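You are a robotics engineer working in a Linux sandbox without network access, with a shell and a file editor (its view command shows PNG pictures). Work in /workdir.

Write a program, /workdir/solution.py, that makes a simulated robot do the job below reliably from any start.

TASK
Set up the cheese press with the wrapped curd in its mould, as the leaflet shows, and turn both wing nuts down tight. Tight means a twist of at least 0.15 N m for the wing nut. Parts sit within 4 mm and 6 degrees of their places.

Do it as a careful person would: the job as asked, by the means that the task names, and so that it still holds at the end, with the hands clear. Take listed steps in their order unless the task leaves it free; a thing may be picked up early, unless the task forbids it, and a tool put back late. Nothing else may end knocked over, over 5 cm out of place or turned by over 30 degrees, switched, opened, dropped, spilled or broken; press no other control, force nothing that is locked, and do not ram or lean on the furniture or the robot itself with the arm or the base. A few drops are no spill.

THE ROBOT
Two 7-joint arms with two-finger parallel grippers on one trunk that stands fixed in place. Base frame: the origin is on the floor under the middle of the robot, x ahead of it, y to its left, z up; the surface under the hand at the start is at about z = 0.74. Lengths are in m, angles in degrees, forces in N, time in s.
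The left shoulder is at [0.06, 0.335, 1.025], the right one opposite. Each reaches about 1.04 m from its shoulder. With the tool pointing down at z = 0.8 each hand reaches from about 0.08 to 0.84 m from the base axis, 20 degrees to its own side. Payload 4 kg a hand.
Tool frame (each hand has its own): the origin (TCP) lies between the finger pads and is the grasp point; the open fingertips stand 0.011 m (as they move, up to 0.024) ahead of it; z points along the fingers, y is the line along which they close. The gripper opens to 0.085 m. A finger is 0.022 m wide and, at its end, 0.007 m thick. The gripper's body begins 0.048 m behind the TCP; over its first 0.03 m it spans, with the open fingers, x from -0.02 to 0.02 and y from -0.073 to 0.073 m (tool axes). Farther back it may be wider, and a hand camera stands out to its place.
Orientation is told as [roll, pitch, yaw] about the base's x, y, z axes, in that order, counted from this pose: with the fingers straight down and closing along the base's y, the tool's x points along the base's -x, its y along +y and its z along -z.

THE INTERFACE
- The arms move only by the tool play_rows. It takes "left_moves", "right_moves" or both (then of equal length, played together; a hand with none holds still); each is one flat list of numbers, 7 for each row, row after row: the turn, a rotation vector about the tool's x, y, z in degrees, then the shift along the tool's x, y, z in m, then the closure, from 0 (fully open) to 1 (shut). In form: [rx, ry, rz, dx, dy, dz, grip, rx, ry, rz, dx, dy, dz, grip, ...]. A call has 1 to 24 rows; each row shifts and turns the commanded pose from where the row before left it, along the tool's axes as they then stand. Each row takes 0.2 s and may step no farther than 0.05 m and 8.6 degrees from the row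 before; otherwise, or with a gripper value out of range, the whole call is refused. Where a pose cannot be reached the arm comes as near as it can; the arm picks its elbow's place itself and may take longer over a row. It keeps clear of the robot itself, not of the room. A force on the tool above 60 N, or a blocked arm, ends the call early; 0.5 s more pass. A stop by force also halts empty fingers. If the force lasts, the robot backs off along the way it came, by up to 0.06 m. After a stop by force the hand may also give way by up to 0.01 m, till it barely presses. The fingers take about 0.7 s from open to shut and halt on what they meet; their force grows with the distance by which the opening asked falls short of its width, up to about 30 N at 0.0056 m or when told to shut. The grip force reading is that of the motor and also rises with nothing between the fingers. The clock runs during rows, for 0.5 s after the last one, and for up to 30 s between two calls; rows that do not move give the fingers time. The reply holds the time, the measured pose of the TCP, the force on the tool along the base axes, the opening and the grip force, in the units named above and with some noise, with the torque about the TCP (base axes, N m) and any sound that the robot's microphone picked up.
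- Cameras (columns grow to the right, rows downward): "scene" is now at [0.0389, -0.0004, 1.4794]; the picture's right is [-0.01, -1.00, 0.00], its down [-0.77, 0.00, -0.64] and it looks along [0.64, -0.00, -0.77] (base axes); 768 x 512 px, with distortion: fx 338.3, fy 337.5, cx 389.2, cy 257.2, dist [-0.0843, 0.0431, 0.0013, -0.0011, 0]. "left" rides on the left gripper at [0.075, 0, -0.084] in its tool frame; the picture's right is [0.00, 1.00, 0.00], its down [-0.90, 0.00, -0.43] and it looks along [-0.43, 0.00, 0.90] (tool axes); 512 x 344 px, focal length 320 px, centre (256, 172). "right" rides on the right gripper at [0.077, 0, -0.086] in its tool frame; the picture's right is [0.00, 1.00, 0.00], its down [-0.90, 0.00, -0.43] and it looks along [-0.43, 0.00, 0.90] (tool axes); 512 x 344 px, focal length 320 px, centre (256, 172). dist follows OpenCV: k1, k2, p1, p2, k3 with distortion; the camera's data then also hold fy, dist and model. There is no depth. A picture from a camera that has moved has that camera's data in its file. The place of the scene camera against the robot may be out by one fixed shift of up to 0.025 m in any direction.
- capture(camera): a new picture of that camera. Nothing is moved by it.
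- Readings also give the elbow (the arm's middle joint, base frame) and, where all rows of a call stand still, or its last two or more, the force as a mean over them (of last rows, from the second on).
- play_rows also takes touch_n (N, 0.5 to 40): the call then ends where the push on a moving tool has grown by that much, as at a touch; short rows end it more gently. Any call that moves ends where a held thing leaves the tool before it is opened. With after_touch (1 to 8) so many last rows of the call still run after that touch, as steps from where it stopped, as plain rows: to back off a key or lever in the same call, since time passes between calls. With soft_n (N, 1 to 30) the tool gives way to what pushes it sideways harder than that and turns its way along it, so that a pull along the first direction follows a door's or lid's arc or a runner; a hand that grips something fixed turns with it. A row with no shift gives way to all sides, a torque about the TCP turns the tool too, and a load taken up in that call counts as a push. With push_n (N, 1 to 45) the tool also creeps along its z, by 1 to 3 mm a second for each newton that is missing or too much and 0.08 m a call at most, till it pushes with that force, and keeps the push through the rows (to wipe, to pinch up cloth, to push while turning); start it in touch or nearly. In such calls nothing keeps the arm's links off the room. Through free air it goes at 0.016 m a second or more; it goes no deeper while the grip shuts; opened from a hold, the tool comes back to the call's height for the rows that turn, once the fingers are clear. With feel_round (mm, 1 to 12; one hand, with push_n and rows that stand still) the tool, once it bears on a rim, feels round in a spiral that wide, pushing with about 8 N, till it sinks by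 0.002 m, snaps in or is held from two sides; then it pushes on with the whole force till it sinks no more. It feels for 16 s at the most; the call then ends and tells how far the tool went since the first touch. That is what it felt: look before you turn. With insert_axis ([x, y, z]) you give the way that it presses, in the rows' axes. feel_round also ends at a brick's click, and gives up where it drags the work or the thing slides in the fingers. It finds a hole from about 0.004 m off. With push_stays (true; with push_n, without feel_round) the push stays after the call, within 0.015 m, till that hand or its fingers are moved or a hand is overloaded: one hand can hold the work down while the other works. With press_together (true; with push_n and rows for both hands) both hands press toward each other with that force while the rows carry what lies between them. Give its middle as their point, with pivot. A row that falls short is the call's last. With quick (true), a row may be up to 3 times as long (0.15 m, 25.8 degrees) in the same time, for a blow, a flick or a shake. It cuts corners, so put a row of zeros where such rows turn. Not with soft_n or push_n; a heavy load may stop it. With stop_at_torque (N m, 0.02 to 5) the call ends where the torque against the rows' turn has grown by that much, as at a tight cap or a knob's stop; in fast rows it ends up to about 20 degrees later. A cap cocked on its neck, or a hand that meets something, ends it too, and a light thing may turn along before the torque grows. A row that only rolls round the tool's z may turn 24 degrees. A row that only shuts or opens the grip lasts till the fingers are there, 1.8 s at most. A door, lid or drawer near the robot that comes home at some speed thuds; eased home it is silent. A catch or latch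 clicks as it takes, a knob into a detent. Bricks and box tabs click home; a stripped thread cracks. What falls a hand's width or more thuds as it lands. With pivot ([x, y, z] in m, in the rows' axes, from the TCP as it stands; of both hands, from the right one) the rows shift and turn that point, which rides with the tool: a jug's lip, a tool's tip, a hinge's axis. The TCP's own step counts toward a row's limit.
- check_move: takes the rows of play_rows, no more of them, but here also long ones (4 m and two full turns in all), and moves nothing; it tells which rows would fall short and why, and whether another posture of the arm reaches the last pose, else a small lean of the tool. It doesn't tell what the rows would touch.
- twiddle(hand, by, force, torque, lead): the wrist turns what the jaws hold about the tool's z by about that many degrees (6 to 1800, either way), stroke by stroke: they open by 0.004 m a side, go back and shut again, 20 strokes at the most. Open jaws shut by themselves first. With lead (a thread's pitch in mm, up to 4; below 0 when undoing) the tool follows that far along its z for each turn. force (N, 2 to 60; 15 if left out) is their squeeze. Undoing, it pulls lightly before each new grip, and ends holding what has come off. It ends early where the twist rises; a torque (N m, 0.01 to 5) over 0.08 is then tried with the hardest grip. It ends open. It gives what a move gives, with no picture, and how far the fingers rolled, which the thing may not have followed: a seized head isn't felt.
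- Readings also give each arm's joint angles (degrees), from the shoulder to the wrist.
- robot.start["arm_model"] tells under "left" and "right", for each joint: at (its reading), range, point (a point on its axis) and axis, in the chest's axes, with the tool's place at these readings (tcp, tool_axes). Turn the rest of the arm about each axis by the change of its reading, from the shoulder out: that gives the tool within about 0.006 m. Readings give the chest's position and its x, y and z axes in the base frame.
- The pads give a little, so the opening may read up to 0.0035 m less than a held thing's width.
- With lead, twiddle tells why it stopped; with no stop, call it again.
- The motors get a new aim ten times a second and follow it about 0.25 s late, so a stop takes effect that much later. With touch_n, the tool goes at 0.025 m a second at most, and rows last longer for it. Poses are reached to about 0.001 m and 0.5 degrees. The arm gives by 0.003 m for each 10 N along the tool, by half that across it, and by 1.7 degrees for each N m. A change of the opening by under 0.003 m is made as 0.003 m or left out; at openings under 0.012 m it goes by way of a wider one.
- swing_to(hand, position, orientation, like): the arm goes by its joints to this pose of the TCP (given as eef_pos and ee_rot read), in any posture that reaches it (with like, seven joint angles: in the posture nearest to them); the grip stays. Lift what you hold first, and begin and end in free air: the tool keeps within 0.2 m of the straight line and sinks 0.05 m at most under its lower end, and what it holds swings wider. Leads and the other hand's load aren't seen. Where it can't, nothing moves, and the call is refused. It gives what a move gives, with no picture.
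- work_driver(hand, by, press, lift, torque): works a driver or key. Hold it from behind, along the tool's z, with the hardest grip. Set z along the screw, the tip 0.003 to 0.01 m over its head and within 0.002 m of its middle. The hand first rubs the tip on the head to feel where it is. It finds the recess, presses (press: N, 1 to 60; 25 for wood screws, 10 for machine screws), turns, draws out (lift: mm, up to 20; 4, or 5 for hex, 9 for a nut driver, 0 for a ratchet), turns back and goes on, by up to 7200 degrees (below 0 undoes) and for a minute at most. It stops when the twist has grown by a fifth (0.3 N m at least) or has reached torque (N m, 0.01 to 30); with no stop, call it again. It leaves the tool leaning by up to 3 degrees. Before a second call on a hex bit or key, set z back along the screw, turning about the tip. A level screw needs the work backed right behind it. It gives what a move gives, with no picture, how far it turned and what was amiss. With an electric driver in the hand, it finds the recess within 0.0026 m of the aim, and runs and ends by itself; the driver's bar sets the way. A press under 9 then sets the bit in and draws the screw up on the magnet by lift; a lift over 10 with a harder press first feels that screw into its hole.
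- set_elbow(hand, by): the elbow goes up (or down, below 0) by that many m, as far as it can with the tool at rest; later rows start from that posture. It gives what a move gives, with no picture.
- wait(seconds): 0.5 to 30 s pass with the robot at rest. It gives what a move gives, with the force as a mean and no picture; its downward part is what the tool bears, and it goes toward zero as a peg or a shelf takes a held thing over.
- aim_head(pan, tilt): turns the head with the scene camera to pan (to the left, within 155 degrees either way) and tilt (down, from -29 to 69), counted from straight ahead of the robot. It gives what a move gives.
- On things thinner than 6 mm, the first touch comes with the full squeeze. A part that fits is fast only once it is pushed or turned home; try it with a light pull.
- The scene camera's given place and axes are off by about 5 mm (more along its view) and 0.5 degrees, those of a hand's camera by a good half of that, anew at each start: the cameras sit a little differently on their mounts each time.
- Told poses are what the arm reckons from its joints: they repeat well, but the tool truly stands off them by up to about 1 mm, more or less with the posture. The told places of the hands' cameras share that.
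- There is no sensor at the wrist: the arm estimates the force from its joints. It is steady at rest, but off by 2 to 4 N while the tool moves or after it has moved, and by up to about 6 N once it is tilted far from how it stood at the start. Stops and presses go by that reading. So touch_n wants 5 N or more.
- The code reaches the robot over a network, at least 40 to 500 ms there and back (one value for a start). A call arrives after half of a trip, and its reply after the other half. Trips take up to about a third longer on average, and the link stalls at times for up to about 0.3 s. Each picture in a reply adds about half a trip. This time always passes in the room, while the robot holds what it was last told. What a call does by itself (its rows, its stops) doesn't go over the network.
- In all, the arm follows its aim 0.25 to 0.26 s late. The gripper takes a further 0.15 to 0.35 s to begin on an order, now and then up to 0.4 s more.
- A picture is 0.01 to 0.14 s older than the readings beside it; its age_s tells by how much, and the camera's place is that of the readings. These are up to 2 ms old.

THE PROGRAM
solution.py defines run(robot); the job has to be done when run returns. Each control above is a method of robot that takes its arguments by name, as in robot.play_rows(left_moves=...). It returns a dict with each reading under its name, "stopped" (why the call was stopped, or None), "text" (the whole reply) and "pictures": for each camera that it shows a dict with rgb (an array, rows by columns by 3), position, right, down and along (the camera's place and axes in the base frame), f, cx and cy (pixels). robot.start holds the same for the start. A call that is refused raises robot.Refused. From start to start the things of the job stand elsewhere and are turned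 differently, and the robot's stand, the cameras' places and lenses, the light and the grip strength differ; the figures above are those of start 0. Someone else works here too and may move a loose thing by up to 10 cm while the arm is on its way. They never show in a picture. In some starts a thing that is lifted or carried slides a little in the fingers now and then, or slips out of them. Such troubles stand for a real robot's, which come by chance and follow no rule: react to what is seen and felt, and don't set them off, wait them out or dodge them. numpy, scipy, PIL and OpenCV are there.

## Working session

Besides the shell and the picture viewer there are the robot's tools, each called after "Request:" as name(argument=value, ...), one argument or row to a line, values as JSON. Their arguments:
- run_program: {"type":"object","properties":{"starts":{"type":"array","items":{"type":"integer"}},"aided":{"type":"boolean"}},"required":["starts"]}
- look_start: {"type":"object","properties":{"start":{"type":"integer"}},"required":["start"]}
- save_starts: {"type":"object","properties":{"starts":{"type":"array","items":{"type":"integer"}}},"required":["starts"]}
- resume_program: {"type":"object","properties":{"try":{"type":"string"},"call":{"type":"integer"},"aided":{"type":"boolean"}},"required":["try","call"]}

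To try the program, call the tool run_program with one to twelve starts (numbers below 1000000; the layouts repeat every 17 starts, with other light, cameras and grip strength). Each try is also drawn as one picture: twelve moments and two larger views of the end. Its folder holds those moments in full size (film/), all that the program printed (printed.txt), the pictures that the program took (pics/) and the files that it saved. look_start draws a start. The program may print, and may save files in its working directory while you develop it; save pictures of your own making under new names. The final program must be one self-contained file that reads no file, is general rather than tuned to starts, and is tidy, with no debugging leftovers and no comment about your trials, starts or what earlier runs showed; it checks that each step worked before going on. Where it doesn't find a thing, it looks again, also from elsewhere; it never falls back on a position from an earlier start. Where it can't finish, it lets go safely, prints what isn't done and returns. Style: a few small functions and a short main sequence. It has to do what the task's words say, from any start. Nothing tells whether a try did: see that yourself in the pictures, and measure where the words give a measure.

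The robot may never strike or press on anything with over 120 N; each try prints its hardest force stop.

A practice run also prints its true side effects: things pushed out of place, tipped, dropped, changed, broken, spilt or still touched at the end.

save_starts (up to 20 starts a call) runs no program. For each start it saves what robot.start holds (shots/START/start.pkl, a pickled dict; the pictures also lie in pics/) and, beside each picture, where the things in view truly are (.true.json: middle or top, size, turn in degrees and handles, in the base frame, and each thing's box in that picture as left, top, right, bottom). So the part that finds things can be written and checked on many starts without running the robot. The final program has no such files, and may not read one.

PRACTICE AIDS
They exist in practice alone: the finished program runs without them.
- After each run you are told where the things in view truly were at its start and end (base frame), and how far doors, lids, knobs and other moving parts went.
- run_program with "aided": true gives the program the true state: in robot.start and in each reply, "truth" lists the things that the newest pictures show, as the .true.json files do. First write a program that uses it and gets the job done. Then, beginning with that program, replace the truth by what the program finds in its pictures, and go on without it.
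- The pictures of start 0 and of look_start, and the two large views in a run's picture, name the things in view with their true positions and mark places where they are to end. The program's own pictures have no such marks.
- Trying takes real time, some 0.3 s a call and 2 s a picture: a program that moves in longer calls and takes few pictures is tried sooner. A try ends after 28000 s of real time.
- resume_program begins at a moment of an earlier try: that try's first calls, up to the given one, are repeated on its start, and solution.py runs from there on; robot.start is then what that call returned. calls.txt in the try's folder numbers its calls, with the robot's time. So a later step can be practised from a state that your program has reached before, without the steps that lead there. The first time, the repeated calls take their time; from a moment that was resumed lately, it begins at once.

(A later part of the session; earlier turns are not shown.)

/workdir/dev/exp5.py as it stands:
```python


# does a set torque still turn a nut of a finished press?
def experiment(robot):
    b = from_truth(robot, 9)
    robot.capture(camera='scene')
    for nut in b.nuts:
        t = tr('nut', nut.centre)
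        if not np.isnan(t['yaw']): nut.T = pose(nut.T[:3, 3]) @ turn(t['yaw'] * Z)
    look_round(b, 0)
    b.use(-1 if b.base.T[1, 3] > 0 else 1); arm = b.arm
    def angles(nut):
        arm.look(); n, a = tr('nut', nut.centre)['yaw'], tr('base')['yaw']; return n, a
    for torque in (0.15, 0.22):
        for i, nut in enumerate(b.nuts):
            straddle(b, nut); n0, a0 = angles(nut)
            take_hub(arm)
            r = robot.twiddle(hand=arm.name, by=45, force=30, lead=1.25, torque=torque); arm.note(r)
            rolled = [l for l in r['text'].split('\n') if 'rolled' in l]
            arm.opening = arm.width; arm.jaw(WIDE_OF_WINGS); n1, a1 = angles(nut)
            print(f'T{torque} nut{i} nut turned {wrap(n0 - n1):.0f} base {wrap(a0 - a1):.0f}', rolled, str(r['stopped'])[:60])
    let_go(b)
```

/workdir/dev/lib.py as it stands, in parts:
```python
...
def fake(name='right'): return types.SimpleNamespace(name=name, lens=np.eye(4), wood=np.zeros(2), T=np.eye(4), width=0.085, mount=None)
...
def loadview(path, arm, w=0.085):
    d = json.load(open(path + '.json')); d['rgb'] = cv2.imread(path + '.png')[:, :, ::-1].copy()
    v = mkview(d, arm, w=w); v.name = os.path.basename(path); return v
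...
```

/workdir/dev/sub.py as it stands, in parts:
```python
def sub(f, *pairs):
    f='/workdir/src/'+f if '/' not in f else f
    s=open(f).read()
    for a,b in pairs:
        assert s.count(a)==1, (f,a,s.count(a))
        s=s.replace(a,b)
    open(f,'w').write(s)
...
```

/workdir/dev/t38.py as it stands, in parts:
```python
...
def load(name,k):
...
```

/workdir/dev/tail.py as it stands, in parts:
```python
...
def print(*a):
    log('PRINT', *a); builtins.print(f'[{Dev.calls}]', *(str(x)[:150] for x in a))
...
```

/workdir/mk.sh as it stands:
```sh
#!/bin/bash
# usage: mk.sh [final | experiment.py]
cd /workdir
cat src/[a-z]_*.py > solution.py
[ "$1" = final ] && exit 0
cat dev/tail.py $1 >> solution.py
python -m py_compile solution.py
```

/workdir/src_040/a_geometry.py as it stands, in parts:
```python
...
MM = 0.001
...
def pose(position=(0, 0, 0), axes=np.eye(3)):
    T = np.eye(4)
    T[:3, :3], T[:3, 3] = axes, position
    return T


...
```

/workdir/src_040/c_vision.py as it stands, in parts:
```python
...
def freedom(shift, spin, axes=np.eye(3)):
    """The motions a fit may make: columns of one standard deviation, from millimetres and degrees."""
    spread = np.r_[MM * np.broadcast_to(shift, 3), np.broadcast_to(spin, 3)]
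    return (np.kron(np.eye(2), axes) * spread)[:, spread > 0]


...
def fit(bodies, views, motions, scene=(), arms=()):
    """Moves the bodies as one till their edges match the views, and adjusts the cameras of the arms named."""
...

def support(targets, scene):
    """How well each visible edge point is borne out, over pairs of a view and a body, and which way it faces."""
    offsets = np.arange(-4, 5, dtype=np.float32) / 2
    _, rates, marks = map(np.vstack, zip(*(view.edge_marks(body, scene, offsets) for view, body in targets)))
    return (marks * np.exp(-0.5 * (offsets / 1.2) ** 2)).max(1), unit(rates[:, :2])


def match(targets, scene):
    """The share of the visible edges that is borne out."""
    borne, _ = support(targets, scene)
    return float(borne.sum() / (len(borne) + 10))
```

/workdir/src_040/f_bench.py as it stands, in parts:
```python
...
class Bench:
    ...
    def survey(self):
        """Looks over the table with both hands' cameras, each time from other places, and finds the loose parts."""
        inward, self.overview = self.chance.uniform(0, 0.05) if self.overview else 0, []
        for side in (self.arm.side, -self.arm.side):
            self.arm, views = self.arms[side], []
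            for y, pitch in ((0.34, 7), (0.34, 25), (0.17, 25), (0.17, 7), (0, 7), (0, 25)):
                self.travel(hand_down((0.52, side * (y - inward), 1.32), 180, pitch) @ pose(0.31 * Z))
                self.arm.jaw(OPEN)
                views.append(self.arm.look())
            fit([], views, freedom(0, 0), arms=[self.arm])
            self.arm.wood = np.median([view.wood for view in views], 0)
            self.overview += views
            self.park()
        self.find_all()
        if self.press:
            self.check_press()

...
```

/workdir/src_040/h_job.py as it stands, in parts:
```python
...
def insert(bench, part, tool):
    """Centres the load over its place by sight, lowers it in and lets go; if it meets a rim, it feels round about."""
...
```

View /workdir/pics/m.png

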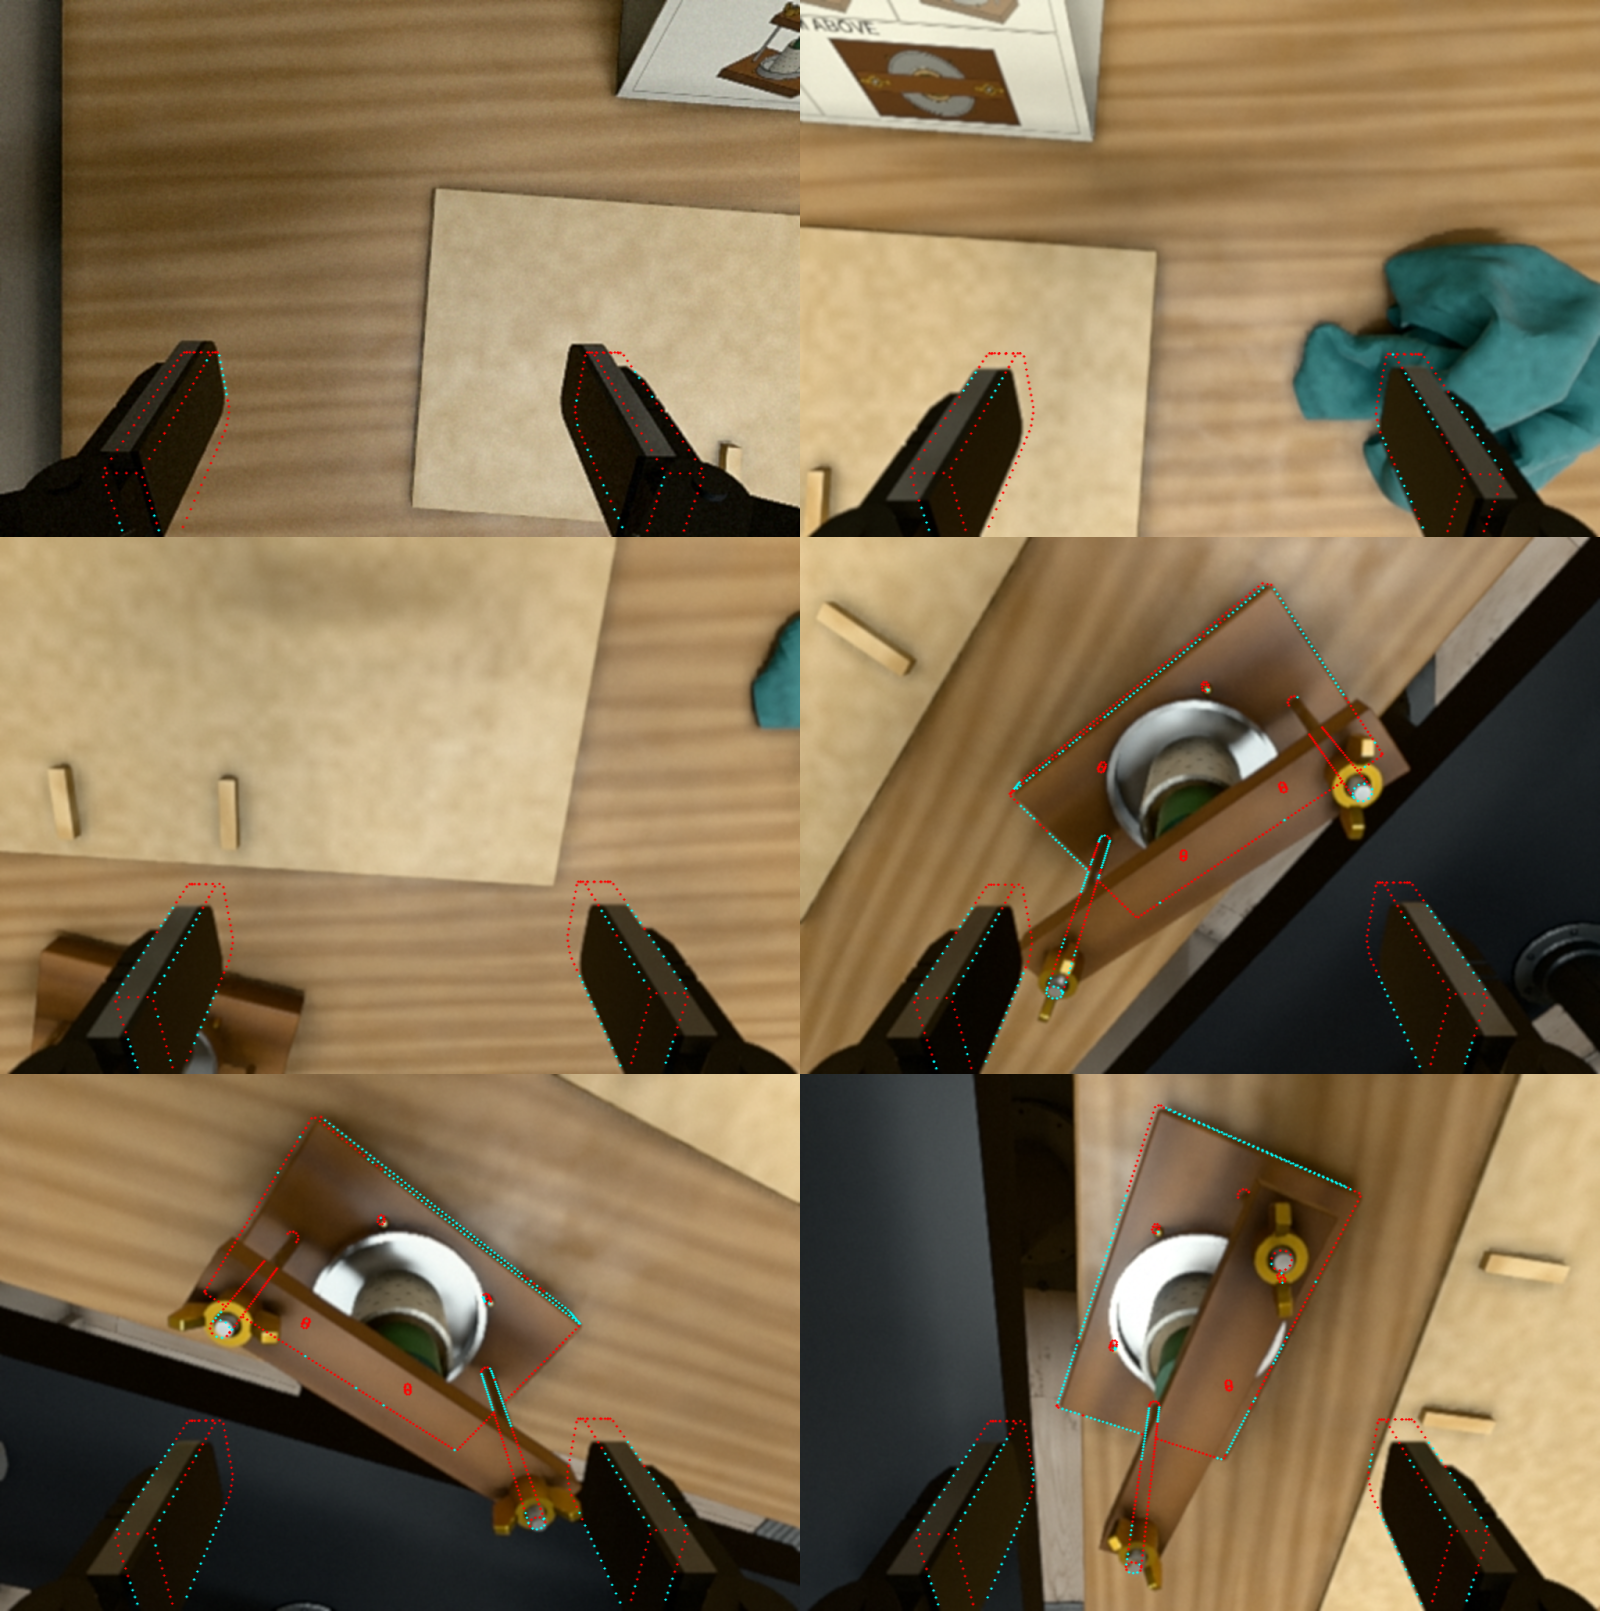

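```bash
cd /workdir; export OMP_NUM_THREADS=1 OPENBLAS_NUM_THREADS=1; cat > dev/t45.py <<'E'
import sys; sys.path.insert(0,'dev')
from lib import *
def views_of(d, name):
    fs=[f[:-4] for f in sorted(glob.glob(d+f'/pics/*_{name}.png'), key=lambda f:int(os.path.basename(f).split('_')[0])) if not os.path.basename(f).startswith(('000','1356','1357'))][:6]
    arm=fake(name); return arm,[loadview(f,arm) for f in fs]
if __name__=='__main__':
  dirs=(sorted(glob.glob('runs/041_*'))+sorted(glob.glob('runs/040_*'))+sorted(glob.glob('runs/037_*')))[int(sys.argv[1])::2]
  for d in dirs:
    for name in ('left','right'):
        arm,views=views_of(d,name); out=[]; t=time.time()
        for dz in (0,-8,8):
            arm.lens=pose(dz*MM*Z); q=fit([],views,freedom(0,0),arms=[arm]); q2=fit([],views,freedom(0,0),arms=[arm])
            out.append(f'{q:.2f}/{q2:.2f} {np.round(arm.lens[:3,3]*1000,1)}')
        print(d[5:],name[0],' | '.join(out),f'{time.time()-t:.0f}s',flush=True)
E
(python dev/t45.py 0 > /tmp/a0 & python dev/t45.py 1 > /tmp/a1; wait); cat /tmp/a0 /tmp/a1 | sort
```

```text
037_start113 l 0.81/0.81 [-0.8 -1.8 -5.9] | 0.81/0.81 [-0.8 -1.8 -5.9] | 0.81/0.81 [-0.8 -1.8 -5.9] 0s
037_start113 r 0.84/0.84 [ 1.8 -0.5  0.2] | 0.39/0.39 [ 2.2  3.9 -8.1] | 0.84/0.84 [ 1.8 -0.5  0.2] 1s
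037_start114 l 0.82/0.82 [ 2.6  3.4 -5.6] | 0.82/0.82 [ 2.5  3.4 -5.6] | 0.47/0.48 [2.6 0.6 0.4] 0s
037_start114 r 0.75/0.75 [-1.   2.6 -5.7] | 0.75/0.75 [-1.   2.6 -5.7] | 0.41/0.75 [-1.   2.5 -5.7] 1s
037_start115 l 0.85/0.85 [ 1.7  1.5 -3.4] | 0.85/0.85 [ 1.7  1.5 -3.4] | 0.85/0.85 [ 1.7  1.5 -3.4] 1s
037_start115 r 0.87/0.87 [-4.2 -0.3  2.6] | 0.43/0.42 [-3.9  2.7 -4.2] | 0.87/0.87 [-4.3 -0.3  2.6] 0s
037_start116 l 0.90/0.90 [-0.9 -1.6 -1.7] | 0.90/0.90 [-0.9 -1.6 -1.7] | 0.90/0.90 [-0.9 -1.6 -1.7] 0s
037_start116 r 0.81/0.81 [-1.8  1.8  2.6] | 0.46/0.81 [-1.6  1.7  2.6] | 0.80/0.81 [-1.8  1.8  2.6] 1s
037_start117 l 0.80/0.80 [ 0.4  1.2 -3. ] | 0.80/0.80 [ 0.4  1.2 -3. ] | 0.80/0.80 [ 0.4  1.2 -3. ] 1s
037_start117 r 0.85/0.85 [-0.   0.6  1.1] | 0.43/0.85 [-0.   0.7  1.1] | 0.85/0.85 [-0.   0.6  1.1] 1s
037_start118 l 0.83/0.83 [-1.5 -1.1 -1.9] | 0.83/0.83 [-1.5 -1.1 -1.9] | 0.83/0.83 [-1.5 -1.1 -1.9] 1s
037_start118 r 0.84/0.84 [-0.5  1.4 -0.9] | 0.43/0.43 [-0.7  5.1 -9.2] | 0.84/0.84 [-0.5  1.4 -0.9] 1s
037_start119 l 0.81/0.81 [-0.7  1.1  0.3] | 0.81/0.81 [-0.7  1.1  0.3] | 0.81/0.81 [-0.7  1.1  0.3] 1s
037_start119 r 0.82/0.82 [ 2.5 -0.7  0.5] | 0.39/0.40 [ 2.5  3.3 -6.7] | 0.82/0.82 [ 2.5 -0.7  0.5] 1s
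037_start120 l 0.48/0.48 [ 1.5 -1.6 -1.1] | 0.80/0.80 [ 1.4  1.  -7.1] | 0.80/0.80 [ 1.3  0.9 -7.1] 1s
037_start120 r 0.86/0.86 [ 0.6 -0.8  0. ] | 0.44/0.86 [ 0.6 -0.7  0. ] | 0.86/0.86 [ 0.6 -0.8  0. ] 1s
037_start121 l 0.87/0.87 [ 2.1 -1.1 -5. ] | 0.87/0.87 [ 2.1 -1.1 -5. ] | 0.87/0.87 [ 2.1 -1.1 -5. ] 1s
037_start121 r 0.79/0.79 [ 0.5  2.5 -1.1] | 0.79/0.79 [ 0.5  2.5 -1.1] | 0.79/0.79 [ 0.5  2.5 -1.1] 1s
037_start122 l 0.90/0.90 [-0.5  2.3  1. ] | 0.44/0.90 [-0.5  2.3  1. ] | 0.90/0.90 [-0.5  2.2  1.1] 1s
037_start122 r 0.87/0.88 [ 0.1 -0.2  2.7] | 0.46/0.88 [ 0.1 -0.1  2.7] | 0.88/0.88 [ 0.1 -0.2  2.7] 0s
037_start123 l 0.86/0.86 [-3.6  1.4  1.8] | 0.86/0.86 [-3.6  1.4  1.8] | 0.86/0.86 [-3.6  1.5  1.8] 1s
037_start123 r 0.83/0.83 [-0.3 -1.9 -2.9] | 0.44/0.84 [-0.4 -1.7 -3. ] | 0.83/0.83 [-0.4 -1.9 -2.9] 0s
037_start124 l 0.85/0.85 [-0.3  0.2 -8.3] | 0.85/0.85 [-0.3  0.2 -8.3] | 0.50/0.50 [-0.3 -2.6 -2.3] 0s
037_start124 r 0.84/0.84 [ 1.2  0.9 -4.1] | 0.84/0.84 [ 1.2  0.8 -4.1] | 0.50/0.50 [ 1.2 -1.9  1.9] 0s
040_start125 l 0.83/0.82 [ 2.1  2.6 -2.1] | 0.83/0.83 [ 2.1  2.6 -2.1] | 0.83/0.83 [ 2.1  2.6 -2.1] 1s
040_start125 r 0.79/0.79 [-0.1  0.6 -2. ] | 0.79/0.79 [-0.2  0.5 -2. ] | 0.79/0.79 [-0.1  0.5 -2. ] 0s
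040_start126 l 0.82/0.82 [ 2.1  2.2 -6.5] | 0.82/0.82 [ 2.1  2.2 -6.5] | 0.49/0.49 [ 2.1 -0.5 -0.3] 0s
040_start126 r 0.84/0.84 [-0.8 -1.8  4. ] | 0.39/0.40 [-0.8  1.8 -3.5] | 0.85/0.84 [-0.8 -1.8  4. ] 0s
040_start127 l 0.79/0.79 [-0.1  1.8 -3.7] | 0.79/0.79 [-0.   1.8 -3.7] | 0.47/0.47 [-0.1 -1.   2.4] 0s
040_start127 r 0.85/0.85 [-1.2 -0.8  3.2] | 0.85/0.85 [-1.2 -0.7  3.2] | 0.85/0.85 [-1.1 -0.8  3.2] 0s
040_start128 l 0.86/0.86 [ 1.  -0.7  0.2] | 0.86/0.86 [ 1.1 -0.7  0.2] | 0.86/0.86 [ 1.1 -0.7  0.2] 0s
040_start128 r 0.85/0.85 [-0.3 -0.7 -1.1] | 0.84/0.85 [-0.3 -0.7 -1.1] | 0.85/0.84 [-0.3 -0.7 -1.1] 0s
040_start129 l 0.81/0.81 [ -1.9   3.7 -10.6] | 0.81/0.81 [ -2.    3.7 -10.5] | 0.35/0.35 [-2.1 -3.7  4.6] 0s
040_start129 r 0.85/0.85 [-1.3  3.4  2. ] | 0.44/0.43 [-1.3  7.5 -6.1] | 0.85/0.85 [-1.3  3.4  2. ] 0s
040_start130 l 0.81/0.81 [ 0.2  1.6 -2.9] | 0.81/0.81 [ 0.2  1.6 -2.9] | 0.48/0.48 [ 0.3 -1.3  3.3] 0s
040_start130 r 0.89/0.89 [-2.2 -3.   5.6] | 0.41/0.41 [-2.4  0.5 -1.7] | 0.89/0.89 [-2.2 -3.   5.6] 0s
040_start131 l 0.84/0.84 [ 0.5 -0.3 -4.1] | 0.84/0.84 [ 0.6 -0.2 -4.1] | 0.84/0.84 [ 0.6 -0.2 -4.1] 0s
040_start131 r 0.80/0.80 [ 0.2  1.  -5.3] | 0.80/0.80 [ 0.3  1.  -5.4] | 0.41/0.42 [-0.1 -4.5  7.3] 0s
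040_start132 l 0.80/0.80 [ 0.5  0.7 -3.4] | 0.80/0.80 [ 0.4  0.7 -3.4] | 0.80/0.80 [ 0.5  0.7 -3.4] 0s
040_start132 r 0.86/0.86 [-1.7 -2.2  5.4] | 0.39/0.39 [-1.7  1.3 -1.9] | 0.86/0.86 [-1.7 -2.2  5.4] 0s
040_start133 l 0.82/0.82 [-1.7  2.6 -6.2] | 0.82/0.82 [-1.7  2.6 -6.2] | 0.47/0.47 [-1.8 -0.1 -0.3] 0s
040_start133 r 0.86/0.86 [-4.2 -2.4 -1. ] | 0.41/0.41 [-4.   1.3 -8.2] | 0.86/0.86 [-4.3 -2.4 -1. ] 0s
040_start134 l 0.80/0.80 [ 1.6  2.3 -2.1] | 0.80/0.80 [ 1.7  2.3 -2.1] | 0.80/0.80 [ 1.7  2.3 -2.1] 0s
040_start134 r 0.80/0.80 [-1.1 -1.8 -0.2] | 0.80/0.80 [-1.1 -1.8 -0.2] | 0.80/0.80 [-1.1 -1.8 -0.2] 0s
040_start135 l 0.83/0.83 [-0.5 -0.1 -4. ] | 0.83/0.83 [-0.6 -0.1 -4. ] | 0.83/0.83 [-0.6 -0.1 -4. ] 0s
040_start135 r 0.84/0.84 [-0.6 -0.5  2.9] | 0.30/0.30 [-0.6  5.2 -9.6] | 0.84/0.84 [-0.6 -0.5  2.9] 0s
040_start136 l 0.83/0.83 [ 1.1  0.9 -3.9] | 0.83/0.83 [ 1.1  0.9 -3.9] | 0.47/0.48 [ 1.2 -2.1  2.2] 0s
040_start136 r 0.83/0.83 [-0.3 -0.7 -0.3] | 0.41/0.41 [-0.3  3.3 -8.5] | 0.83/0.84 [-0.4 -0.8 -0.3] 1s
041_start126 l 0.83/0.83 [ 2.1  2.  -6.7] | 0.83/0.83 [ 2.1  2.  -6.7] | 0.83/0.83 [ 2.1  2.  -6.7] 1s
041_start126 r 0.86/0.86 [-0.8 -1.9  3.7] | 0.40/0.40 [-0.8  1.7 -3.9] | 0.86/0.86 [-0.8 -1.9  3.7] 0s
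```

```bash
cd /workdir; export OMP_NUM_THREADS=1 OPENBLAS_NUM_THREADS=1; python - <<'E'
import sys; sys.path.insert(0,'dev')
import sub as S
S.sub('c_vision.py',
('''def support(targets, scene):
''', '''def calibrate(arm, views):
    """Finds how a camera sits on its mount from the finger pads, whose parallel edges are easily mistaken."""
    results = []
    for arm.lens, handicap in [(arm.lens, 0), *((pose(shift * MM * Z), 0.1) for shift in (-10, -5, 5, 10))]:
        results.append((fit([], views, freedom(0, 0), arms=[arm]) - handicap, arm.lens))
    _, arm.lens = max(results, key=lambda result: result[0])


def support(targets, scene):
'''))
S.sub('f_bench.py', ("            fit([], views, freedom(0, 0), arms=[self.arm])\n", "            calibrate(self.arm, views)\n"))
E
cat > dev/t46.py <<'E'
import sys; sys.path.insert(0,'dev')
from t45 import *
qs=[]; r=np.random.default_rng(1)
for d in sorted(glob.glob('runs/04[01]_*'))+sorted(glob.glob('runs/037_*')):
    for name in ('left','right'):
        arm,views=views_of(d,name)
        for k in range(3):
            arm.lens=pose(r.normal(size=3)*MM*np.array([2,2,5])*(k>0)); calibrate(arm,views)
            qs.append(match([(v,v.pads) for v in views],()))
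print(len(qs), np.sort(np.round(qs,2))[:8])
E
python dev/t46.py; awk 'length>120' src/*.py; ./mk.sh dev/exp5.py
```

```text
150 [0.75 0.75 0.75 0.79 0.79 0.79 0.79 0.79]
```

Request:
resume_program(
  try="040_start126",
  call=1290,
  aided=true,
)

```text
start 126: the program ran to its end; ended at 1885 s after 162 calls; force stops 0; side effects: none; picture: runs/042_start126/film.png
truly, at the start (base frame, m): cheese press base middle [0.656, -0.022, 0.83], turned 172.0 degrees; drip dish middle [0.65, 0.233, 0.758], turned -94.0 degrees; cheese mould middle [0.662, 0.099, 0.782], turned 98.0 degrees; wrapped curd middle [0.653, -0.294, 0.769], turned -27.0 degrees; wooden follower middle [0.543, 0.275, 0.769], turned -94.0 degrees; push block middle [0.472, 0.275, 0.763], turned 104.0 degrees; pressing bar middle [0.509, 0.017, 0.768], turned -94.0 degrees; wing nut middle [0.47, -0.116, 0.758], turned -81.0 degrees; wing nut middle [0.494, -0.289, 0.758], turned -120.0 degrees; cheese press parts board middle [0.594, 0.011, 0.749], turned -94.0 degrees; teal t-shirt middle [0.608, -0.539, 0.775], its own corners (two of the hem, then the upper outer ends) [[0.633, -0.599, 0.741], [0.586, -0.549, 0.741], [0.619, -0.433, 0.741], [0.648, -0.515, 0.741]], the middle of its top edge [0.63, -0.523, 0.817], 17% lying open
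truly, at the end (base frame, m): cheese press base middle [0.303, 0.032, 0.822], turned 73.0 degrees; drip dish middle [0.303, 0.033, 0.775], turned 144.0 degrees; cheese mould middle [0.303, 0.033, 0.803], turned 81.0 degrees; wooden follower middle [0.303, 0.032, 0.836], turned -95.0 degrees; push block middle [0.303, 0.031, 0.847], turned -17.0 degrees; pressing bar middle [0.303, 0.031, 0.873], turned -107.0 degrees; wing nut middle [0.326, 0.107, 0.895], turned -78.0 degrees; wing nut middle [0.28, -0.042, 0.892], turned -48.0 degrees; teal t-shirt middle [0.608, -0.539, 0.775], its own corners (two of the hem, then the upper outer ends) [[0.633, -0.599, 0.741], [0.586, -0.549, 0.741], [0.619, -0.433, 0.741], [0.648, -0.515, 0.741]], the middle of its top edge [0.63, -0.523, 0.817], 17% lying open
[98] T0.15 nut0 nut turned 1 base 0 ['fingers rolled: 20.0'] the twist at the wrist rose to the torque asked for
[118] T0.15 nut1 nut turned 1 base 0 ['fingers rolled: 20.0'] the twist at the wrist rose to the torque asked for
[137] T0.22 nut0 nut turned 1 base 0 ['fingers rolled: 20.0'] the twist at the wrist rose to the torque asked for
[156] T0.22 nut1 nut turned 3 base 0 ['fingers rolled: 20.0'] the twist at the wrist rose to the torque asked for
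```

```bash
cd /workdir; grep -v 'press 0' runs/042_start126/log.txt | cut -c1-250; python - <<'E'
import pickle
D=pickle.load(open('/workdir/runs/042_start126/dev.pkl','rb'))
for i,p in enumerate(D['pics'],1):
    print(i,p['arm'],[(round(t['centre'][1],3),t['yaw'],t['tilt']) for t in p['truth'] if 'nut' in t['name']])
E
grep -n "def wrap" -A3 src/a_geometry.py
```

```text
[31 1682s p6]   fit 0.83 n0 v6  lens left [ 2.7  1.9 -4. ] [ 0.1  -0.22 -0.35]
[31 1682s p6]   fit 0.83 n0 v6  lens left [ 2.7  1.9 -4. ] [ 0.1  -0.22 -0.35]
[31 1682s p6]   fit 0.83 n0 v6  lens left [ 2.7  1.9 -4. ] [ 0.1  -0.22 -0.34]
[31 1682s p6]   fit 0.47 n0 v6  lens left [ 2.6 -1.6  3.2] [0.07 0.02 0.02]
[31 1682s p6]   fit 0.47 n0 v6  lens left [ 2.7 -0.9  2.1] [ 0.14 -0.05 -0.03]
[60 1706s p12]   fit 0.83 n0 v6  lens right [ 0.8 -1.2  4.2] [ 0.62 -0.01  0.24]
[60 1706s p12]   fit 0.40 n0 v6  lens right [ 0.7  1.9 -3.2] [0.27 0.01 0.17]
[60 1706s p12]   fit 0.40 n0 v6  lens right [ 0.7  1.9 -3.2] [0.26 0.   0.16]
[60 1706s p12]   fit 0.83 n0 v6  lens right [ 0.8 -1.2  4.2] [ 0.62 -0.01  0.24]
[60 1706s p12]   fit 0.83 n0 v6  lens right [ 0.8 -1.2  4.2] [ 0.61 -0.02  0.24]
[63 1712s p12] search 0.54 n0 14s board [0.5931 0.0109 0.7382] tilt 0.0 yaw 85.9 ERR [-0.9 -0.1 -1.3] foot -1.8 true tilt 0 yaw -94.0
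[63 1712s p12]   fit 0.75 n1 v12 board [0.5936 0.0109 0.7382] tilt 0.0 yaw 85.9 ERR [-0.4 -0.1 -1.3] foot -1.8 true tilt 0 yaw -94.0 lens right [ 0.6 -1.2  4.2] [0.64 0.06 0.22] lens left [ 3.   2.1 -4. ] [ 0.24 -0.34 -0.33]
[81 1744s p16]   fit 0.60 n9 v4 base [0.3036 0.0326 0.7392] tilt 0.0 yaw 72.8 ERR [ 0.6  0.6 -0.6] foot -0.8 true tilt 0 yaw 73.0
[81 1744s p16]   fit 0.71 n1 v4 base [0.303  0.0325 0.7399] tilt 0.0 yaw 72.9 ERR [0.  0.5 0.1] foot -0.1 true tilt 0 yaw 73.0 lens right [ 0.8 -1.2  4.2] [ 0.54 -0.02  0.19]
[82 1749s p16] jaw 0.0520 width 0.0521 gf 0.0
[86 1753s p17]   fit 0.62 n9 v1 base [0.303  0.032  0.7399] tilt 0.0 yaw 73.1 ERR [-0.  -0.   0.1] foot -0.1 true tilt 0 yaw 73.0
[89 1759s p17] lower ends 0.2 above; z 0.9106 F [-1.8 -0.1  1.6] q [ 18.  24. -45. 112.  21.  52.  51.]
[89 1759s p17] straddle gap -0.92 wound -51 nut [ 0.2803 -0.0427  0.881 ] tilt 0.0 yaw 125.1 ERR [ 0.3 -0.7  0.2] foot -0.0 true tilt 0 yaw -54.0 base [0.303, 0.032, 0.822] 73.0 bar tilt 1
[92 1762s p18] jaw 0.0300 width 0.0300 gf 0.1
[93 1763s p18] jaw 0.0000 width 0.0179 gf 32.6
[95 1777s p18]     twiddle fingers rolled: 20.0 | strokes: 2 | stopped: the twist at the wrist rose to the torque asked for
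[96 1778s p18] jaw 0.0520 width 0.0521 gf 0.0
[98 1779s p19] PRINT T0.15 nut0 nut turned 1 base 0 ['fingers rolled: 20.0'] the twist at the wrist rose to the torque asked for
[98 1779s p19] jaw 0.0520 width 0.0521 gf None
[104 1785s p20]   fit 0.66 n9 v1 base [0.3032 0.0321 0.7399] tilt 0.0 yaw 72.9 ERR [0.2 0.1 0.1] foot -0.1 true tilt 0 yaw 73.0
[109 1793s p20] lower ends 0.6 above; z 0.9110 F [-4.2  0.2  2.1] q [ 38.  39. -35.  84.  23.  64.  25.]
[109 1793s p20] straddle gap 1.46 wound -25 nut [0.3262 0.1066 0.8833] tilt 0.0 yaw 101.9 ERR [ 0.2 -0.4 -0.5] foot 0.3 true tilt 0 yaw -78.0 base [0.303, 0.032, 0.822] 73.0 bar tilt 1
[112 1795s p21] jaw 0.0300 width 0.0300 gf 0.1
[113 1796s p21] jaw 0.0000 width 0.0179 gf 33.1
[115 1810s p21]     twiddle fingers rolled: 20.0 | strokes: 2 | stopped: the twist at the wrist rose to the torque asked for
[116 1812s p21] jaw 0.0520 width 0.0521 gf 0.1
[118 1813s p22] PRINT T0.15 nut1 nut turned 1 base 0 ['fingers rolled: 20.0'] the twist at the wrist rose to the torque asked for
[118 1813s p22] jaw 0.0520 width 0.0521 gf None
[123 1817s p23]   fit 0.62 n9 v1 base [0.3026 0.032  0.7399] tilt 0.0 yaw 73.0 ERR [-0.4  0.   0.1] foot -0.1 true tilt 0 yaw 73.0
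[128 1825s p23] lower ends -0.2 above; z 0.9102 F [-1.1  0.   1. ] q [ 21.  23. -41. 113.  19.  51.  57.]
[128 1825s p23] straddle gap -1.12 wound -57 nut [ 0.2799 -0.0426  0.8808] tilt 0.0 yaw 129.3 ERR [-0.1 -0.6 -0. ] foot -0.2 true tilt 0 yaw -50.0 base [0.303, 0.032, 0.822] 73.0 bar tilt 1
[131 1827s p24] jaw 0.0300 width 0.0300 gf 0.1
[132 1828s p24] jaw 0.0000 width 0.0179 gf 32.1
[134 1842s p24]     twiddle fingers rolled: 20.0 | strokes: 2 | stopped: the twist at the wrist rose to the torque asked for
[135 1844s p24] jaw 0.0520 width 0.0521 gf 0.1
[137 1845s p25] PRINT T0.22 nut0 nut turned 1 base 0 ['fingers rolled: 20.0'] the twist at the wrist rose to the torque asked for
[137 1845s p25] jaw 0.0520 width 0.0521 gf None
[142 1849s p26]   fit 0.66 n9 v1 base [0.3031 0.0319 0.7399] tilt 0.0 yaw 72.7 ERR [ 0.1 -0.1  0.1] foot -0.1 true tilt 0 yaw 73.0
[147 1856s p26] lower ends 0.6 above; z 0.9110 F [-1.5  0.2  2.8] q [ 40.  38. -32.  84.  21.  63.  29.]
[147 1856s p26] straddle gap 1.38 wound -29 nut [0.3262 0.1064 0.8833] tilt 0.0 yaw 105.1 ERR [ 0.2 -0.6 -0.5] foot 0.3 true tilt 0 yaw -75.0 base [0.303, 0.032, 0.822] 73.0 bar tilt 1
[150 1859s p27] jaw 0.0300 width 0.0300 gf 0.0
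[151 1860s p27] jaw 0.0000 width 0.0179 gf 33.4
[153 1874s p27]     twiddle fingers rolled: 20.0 | strokes: 2 | stopped: the twist at the wrist rose to the torque asked for
[154 1875s p27] jaw 0.0520 width 0.0521 gf 0.1
[156 1876s p28] PRINT T0.22 nut1 nut turned 3 base 0 ['fingers rolled: 20.0'] the twist at the wrist rose to the torque asked for
[162 1885s p28] END elbow 0.338 real 303 cpu 22
1 left [(0.107, -80.0, 0), (-0.042, -54.0, 0)]
2 left [(0.107, -80.0, 0), (-0.042, -54.0, 0)]
3 left [(0.107, -80.0, 0), (-0.042, -54.0, 0)]
4 left [(0.107, -80.0, 0), (-0.042, -54.0, 0)]
5 left [(0.107, -80.0, 0), (-0.042, -54.0, 0)]
6 left [(0.107, -80.0, 0), (-0.042, -54.0, 0)]
7 right [(0.107, -80.0, 0), (-0.042, -54.0, 0)]
8 right [(0.107, -80.0, 0), (-0.042, -54.0, 0)]
9 right [(0.107, -80.0, 0), (-0.042, -54.0, 0)]
10 right [(0.107, -80.0, 0), (-0.042, -54.0, 0)]
11 right [(0.107, -80.0, 0), (-0.042, -54.0, 0)]
12 right [(0.107, -80.0, 0), (-0.042, -54.0, 0)]
13 right [(0.107, -80.0, 0), (-0.042, -54.0, 0)]
14 right [(0.107, -80.0, 0), (-0.042, -54.0, 0)]
15 right [(0.107, -80.0, 0), (-0.042, -54.0, 0)]
16 right [(0.107, -80.0, 0), (-0.042, -54.0, 0)]
17 right [(0.107, -80.0, 0), (-0.042, -54.0, 0)]
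18 right [(0.107, -80.0, 0), (-0.042, -54.0, 0)]
19 right [(0.107, -78.0, 0), (-0.042, -55.0, 0)]
20 right [(0.107, -78.0, 0), (-0.042, -55.0, 0)]
21 right [(0.107, -78.0, 0), (-0.042, -55.0, 0)]
22 right [(0.107, -79.0, 0), (-0.042, -50.0, 0)]
23 right [(0.107, -79.0, 0), (-0.042, -50.0, 0)]
24 right [(0.107, -79.0, 0), (-0.042, -50.0, 0)]
25 right [(0.107, -75.0, 0), (-0.042, -51.0, 0)]
26 right [(0.107, -75.0, 0), (-0.042, -51.0, 0)]
27 right [(0.107, -75.0, 0), (-0.042, -51.0, 0)]
28 right [(0.107, -78.0, 0), (-0.042, -48.0, 0)]
86:def wrap(angle, period=360):
87-    return (angle + period / 2) % period - period / 2
88-
89-
```

```bash
cd /workdir; export OMP_NUM_THREADS=1 OPENBLAS_NUM_THREADS=1; ./mk.sh; timeout 560 python dev/smoke.py 3 2>&1 | tail -3; ./mk.sh final; python -m py_compile solution.py; diff final_040.py solution.py; rm -rf src_043; cp -r src src_043; cp solution.py final_043.py
```

```text
[1132] The press is set up and both nuts are tight.
done 795 42s
501a502,509
> def calibrate(arm, views):
>     """Finds how a camera sits on its mount from the finger pads, whose parallel edges are easily mistaken."""
>     results = []
>     for arm.lens, handicap in [(arm.lens, 0), *((pose(shift * MM * Z), 0.1) for shift in (-10, -5, 5, 10))]:
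>         results.append((fit([], views, freedom(0, 0), arms=[arm]) - handicap, arm.lens))
>     _, arm.lens = max(results, key=lambda result: result[0])
> 
> 
919c927
<             fit([], views, freedom(0, 0), arms=[self.arm])
---
>             calibrate(self.arm, views)
```

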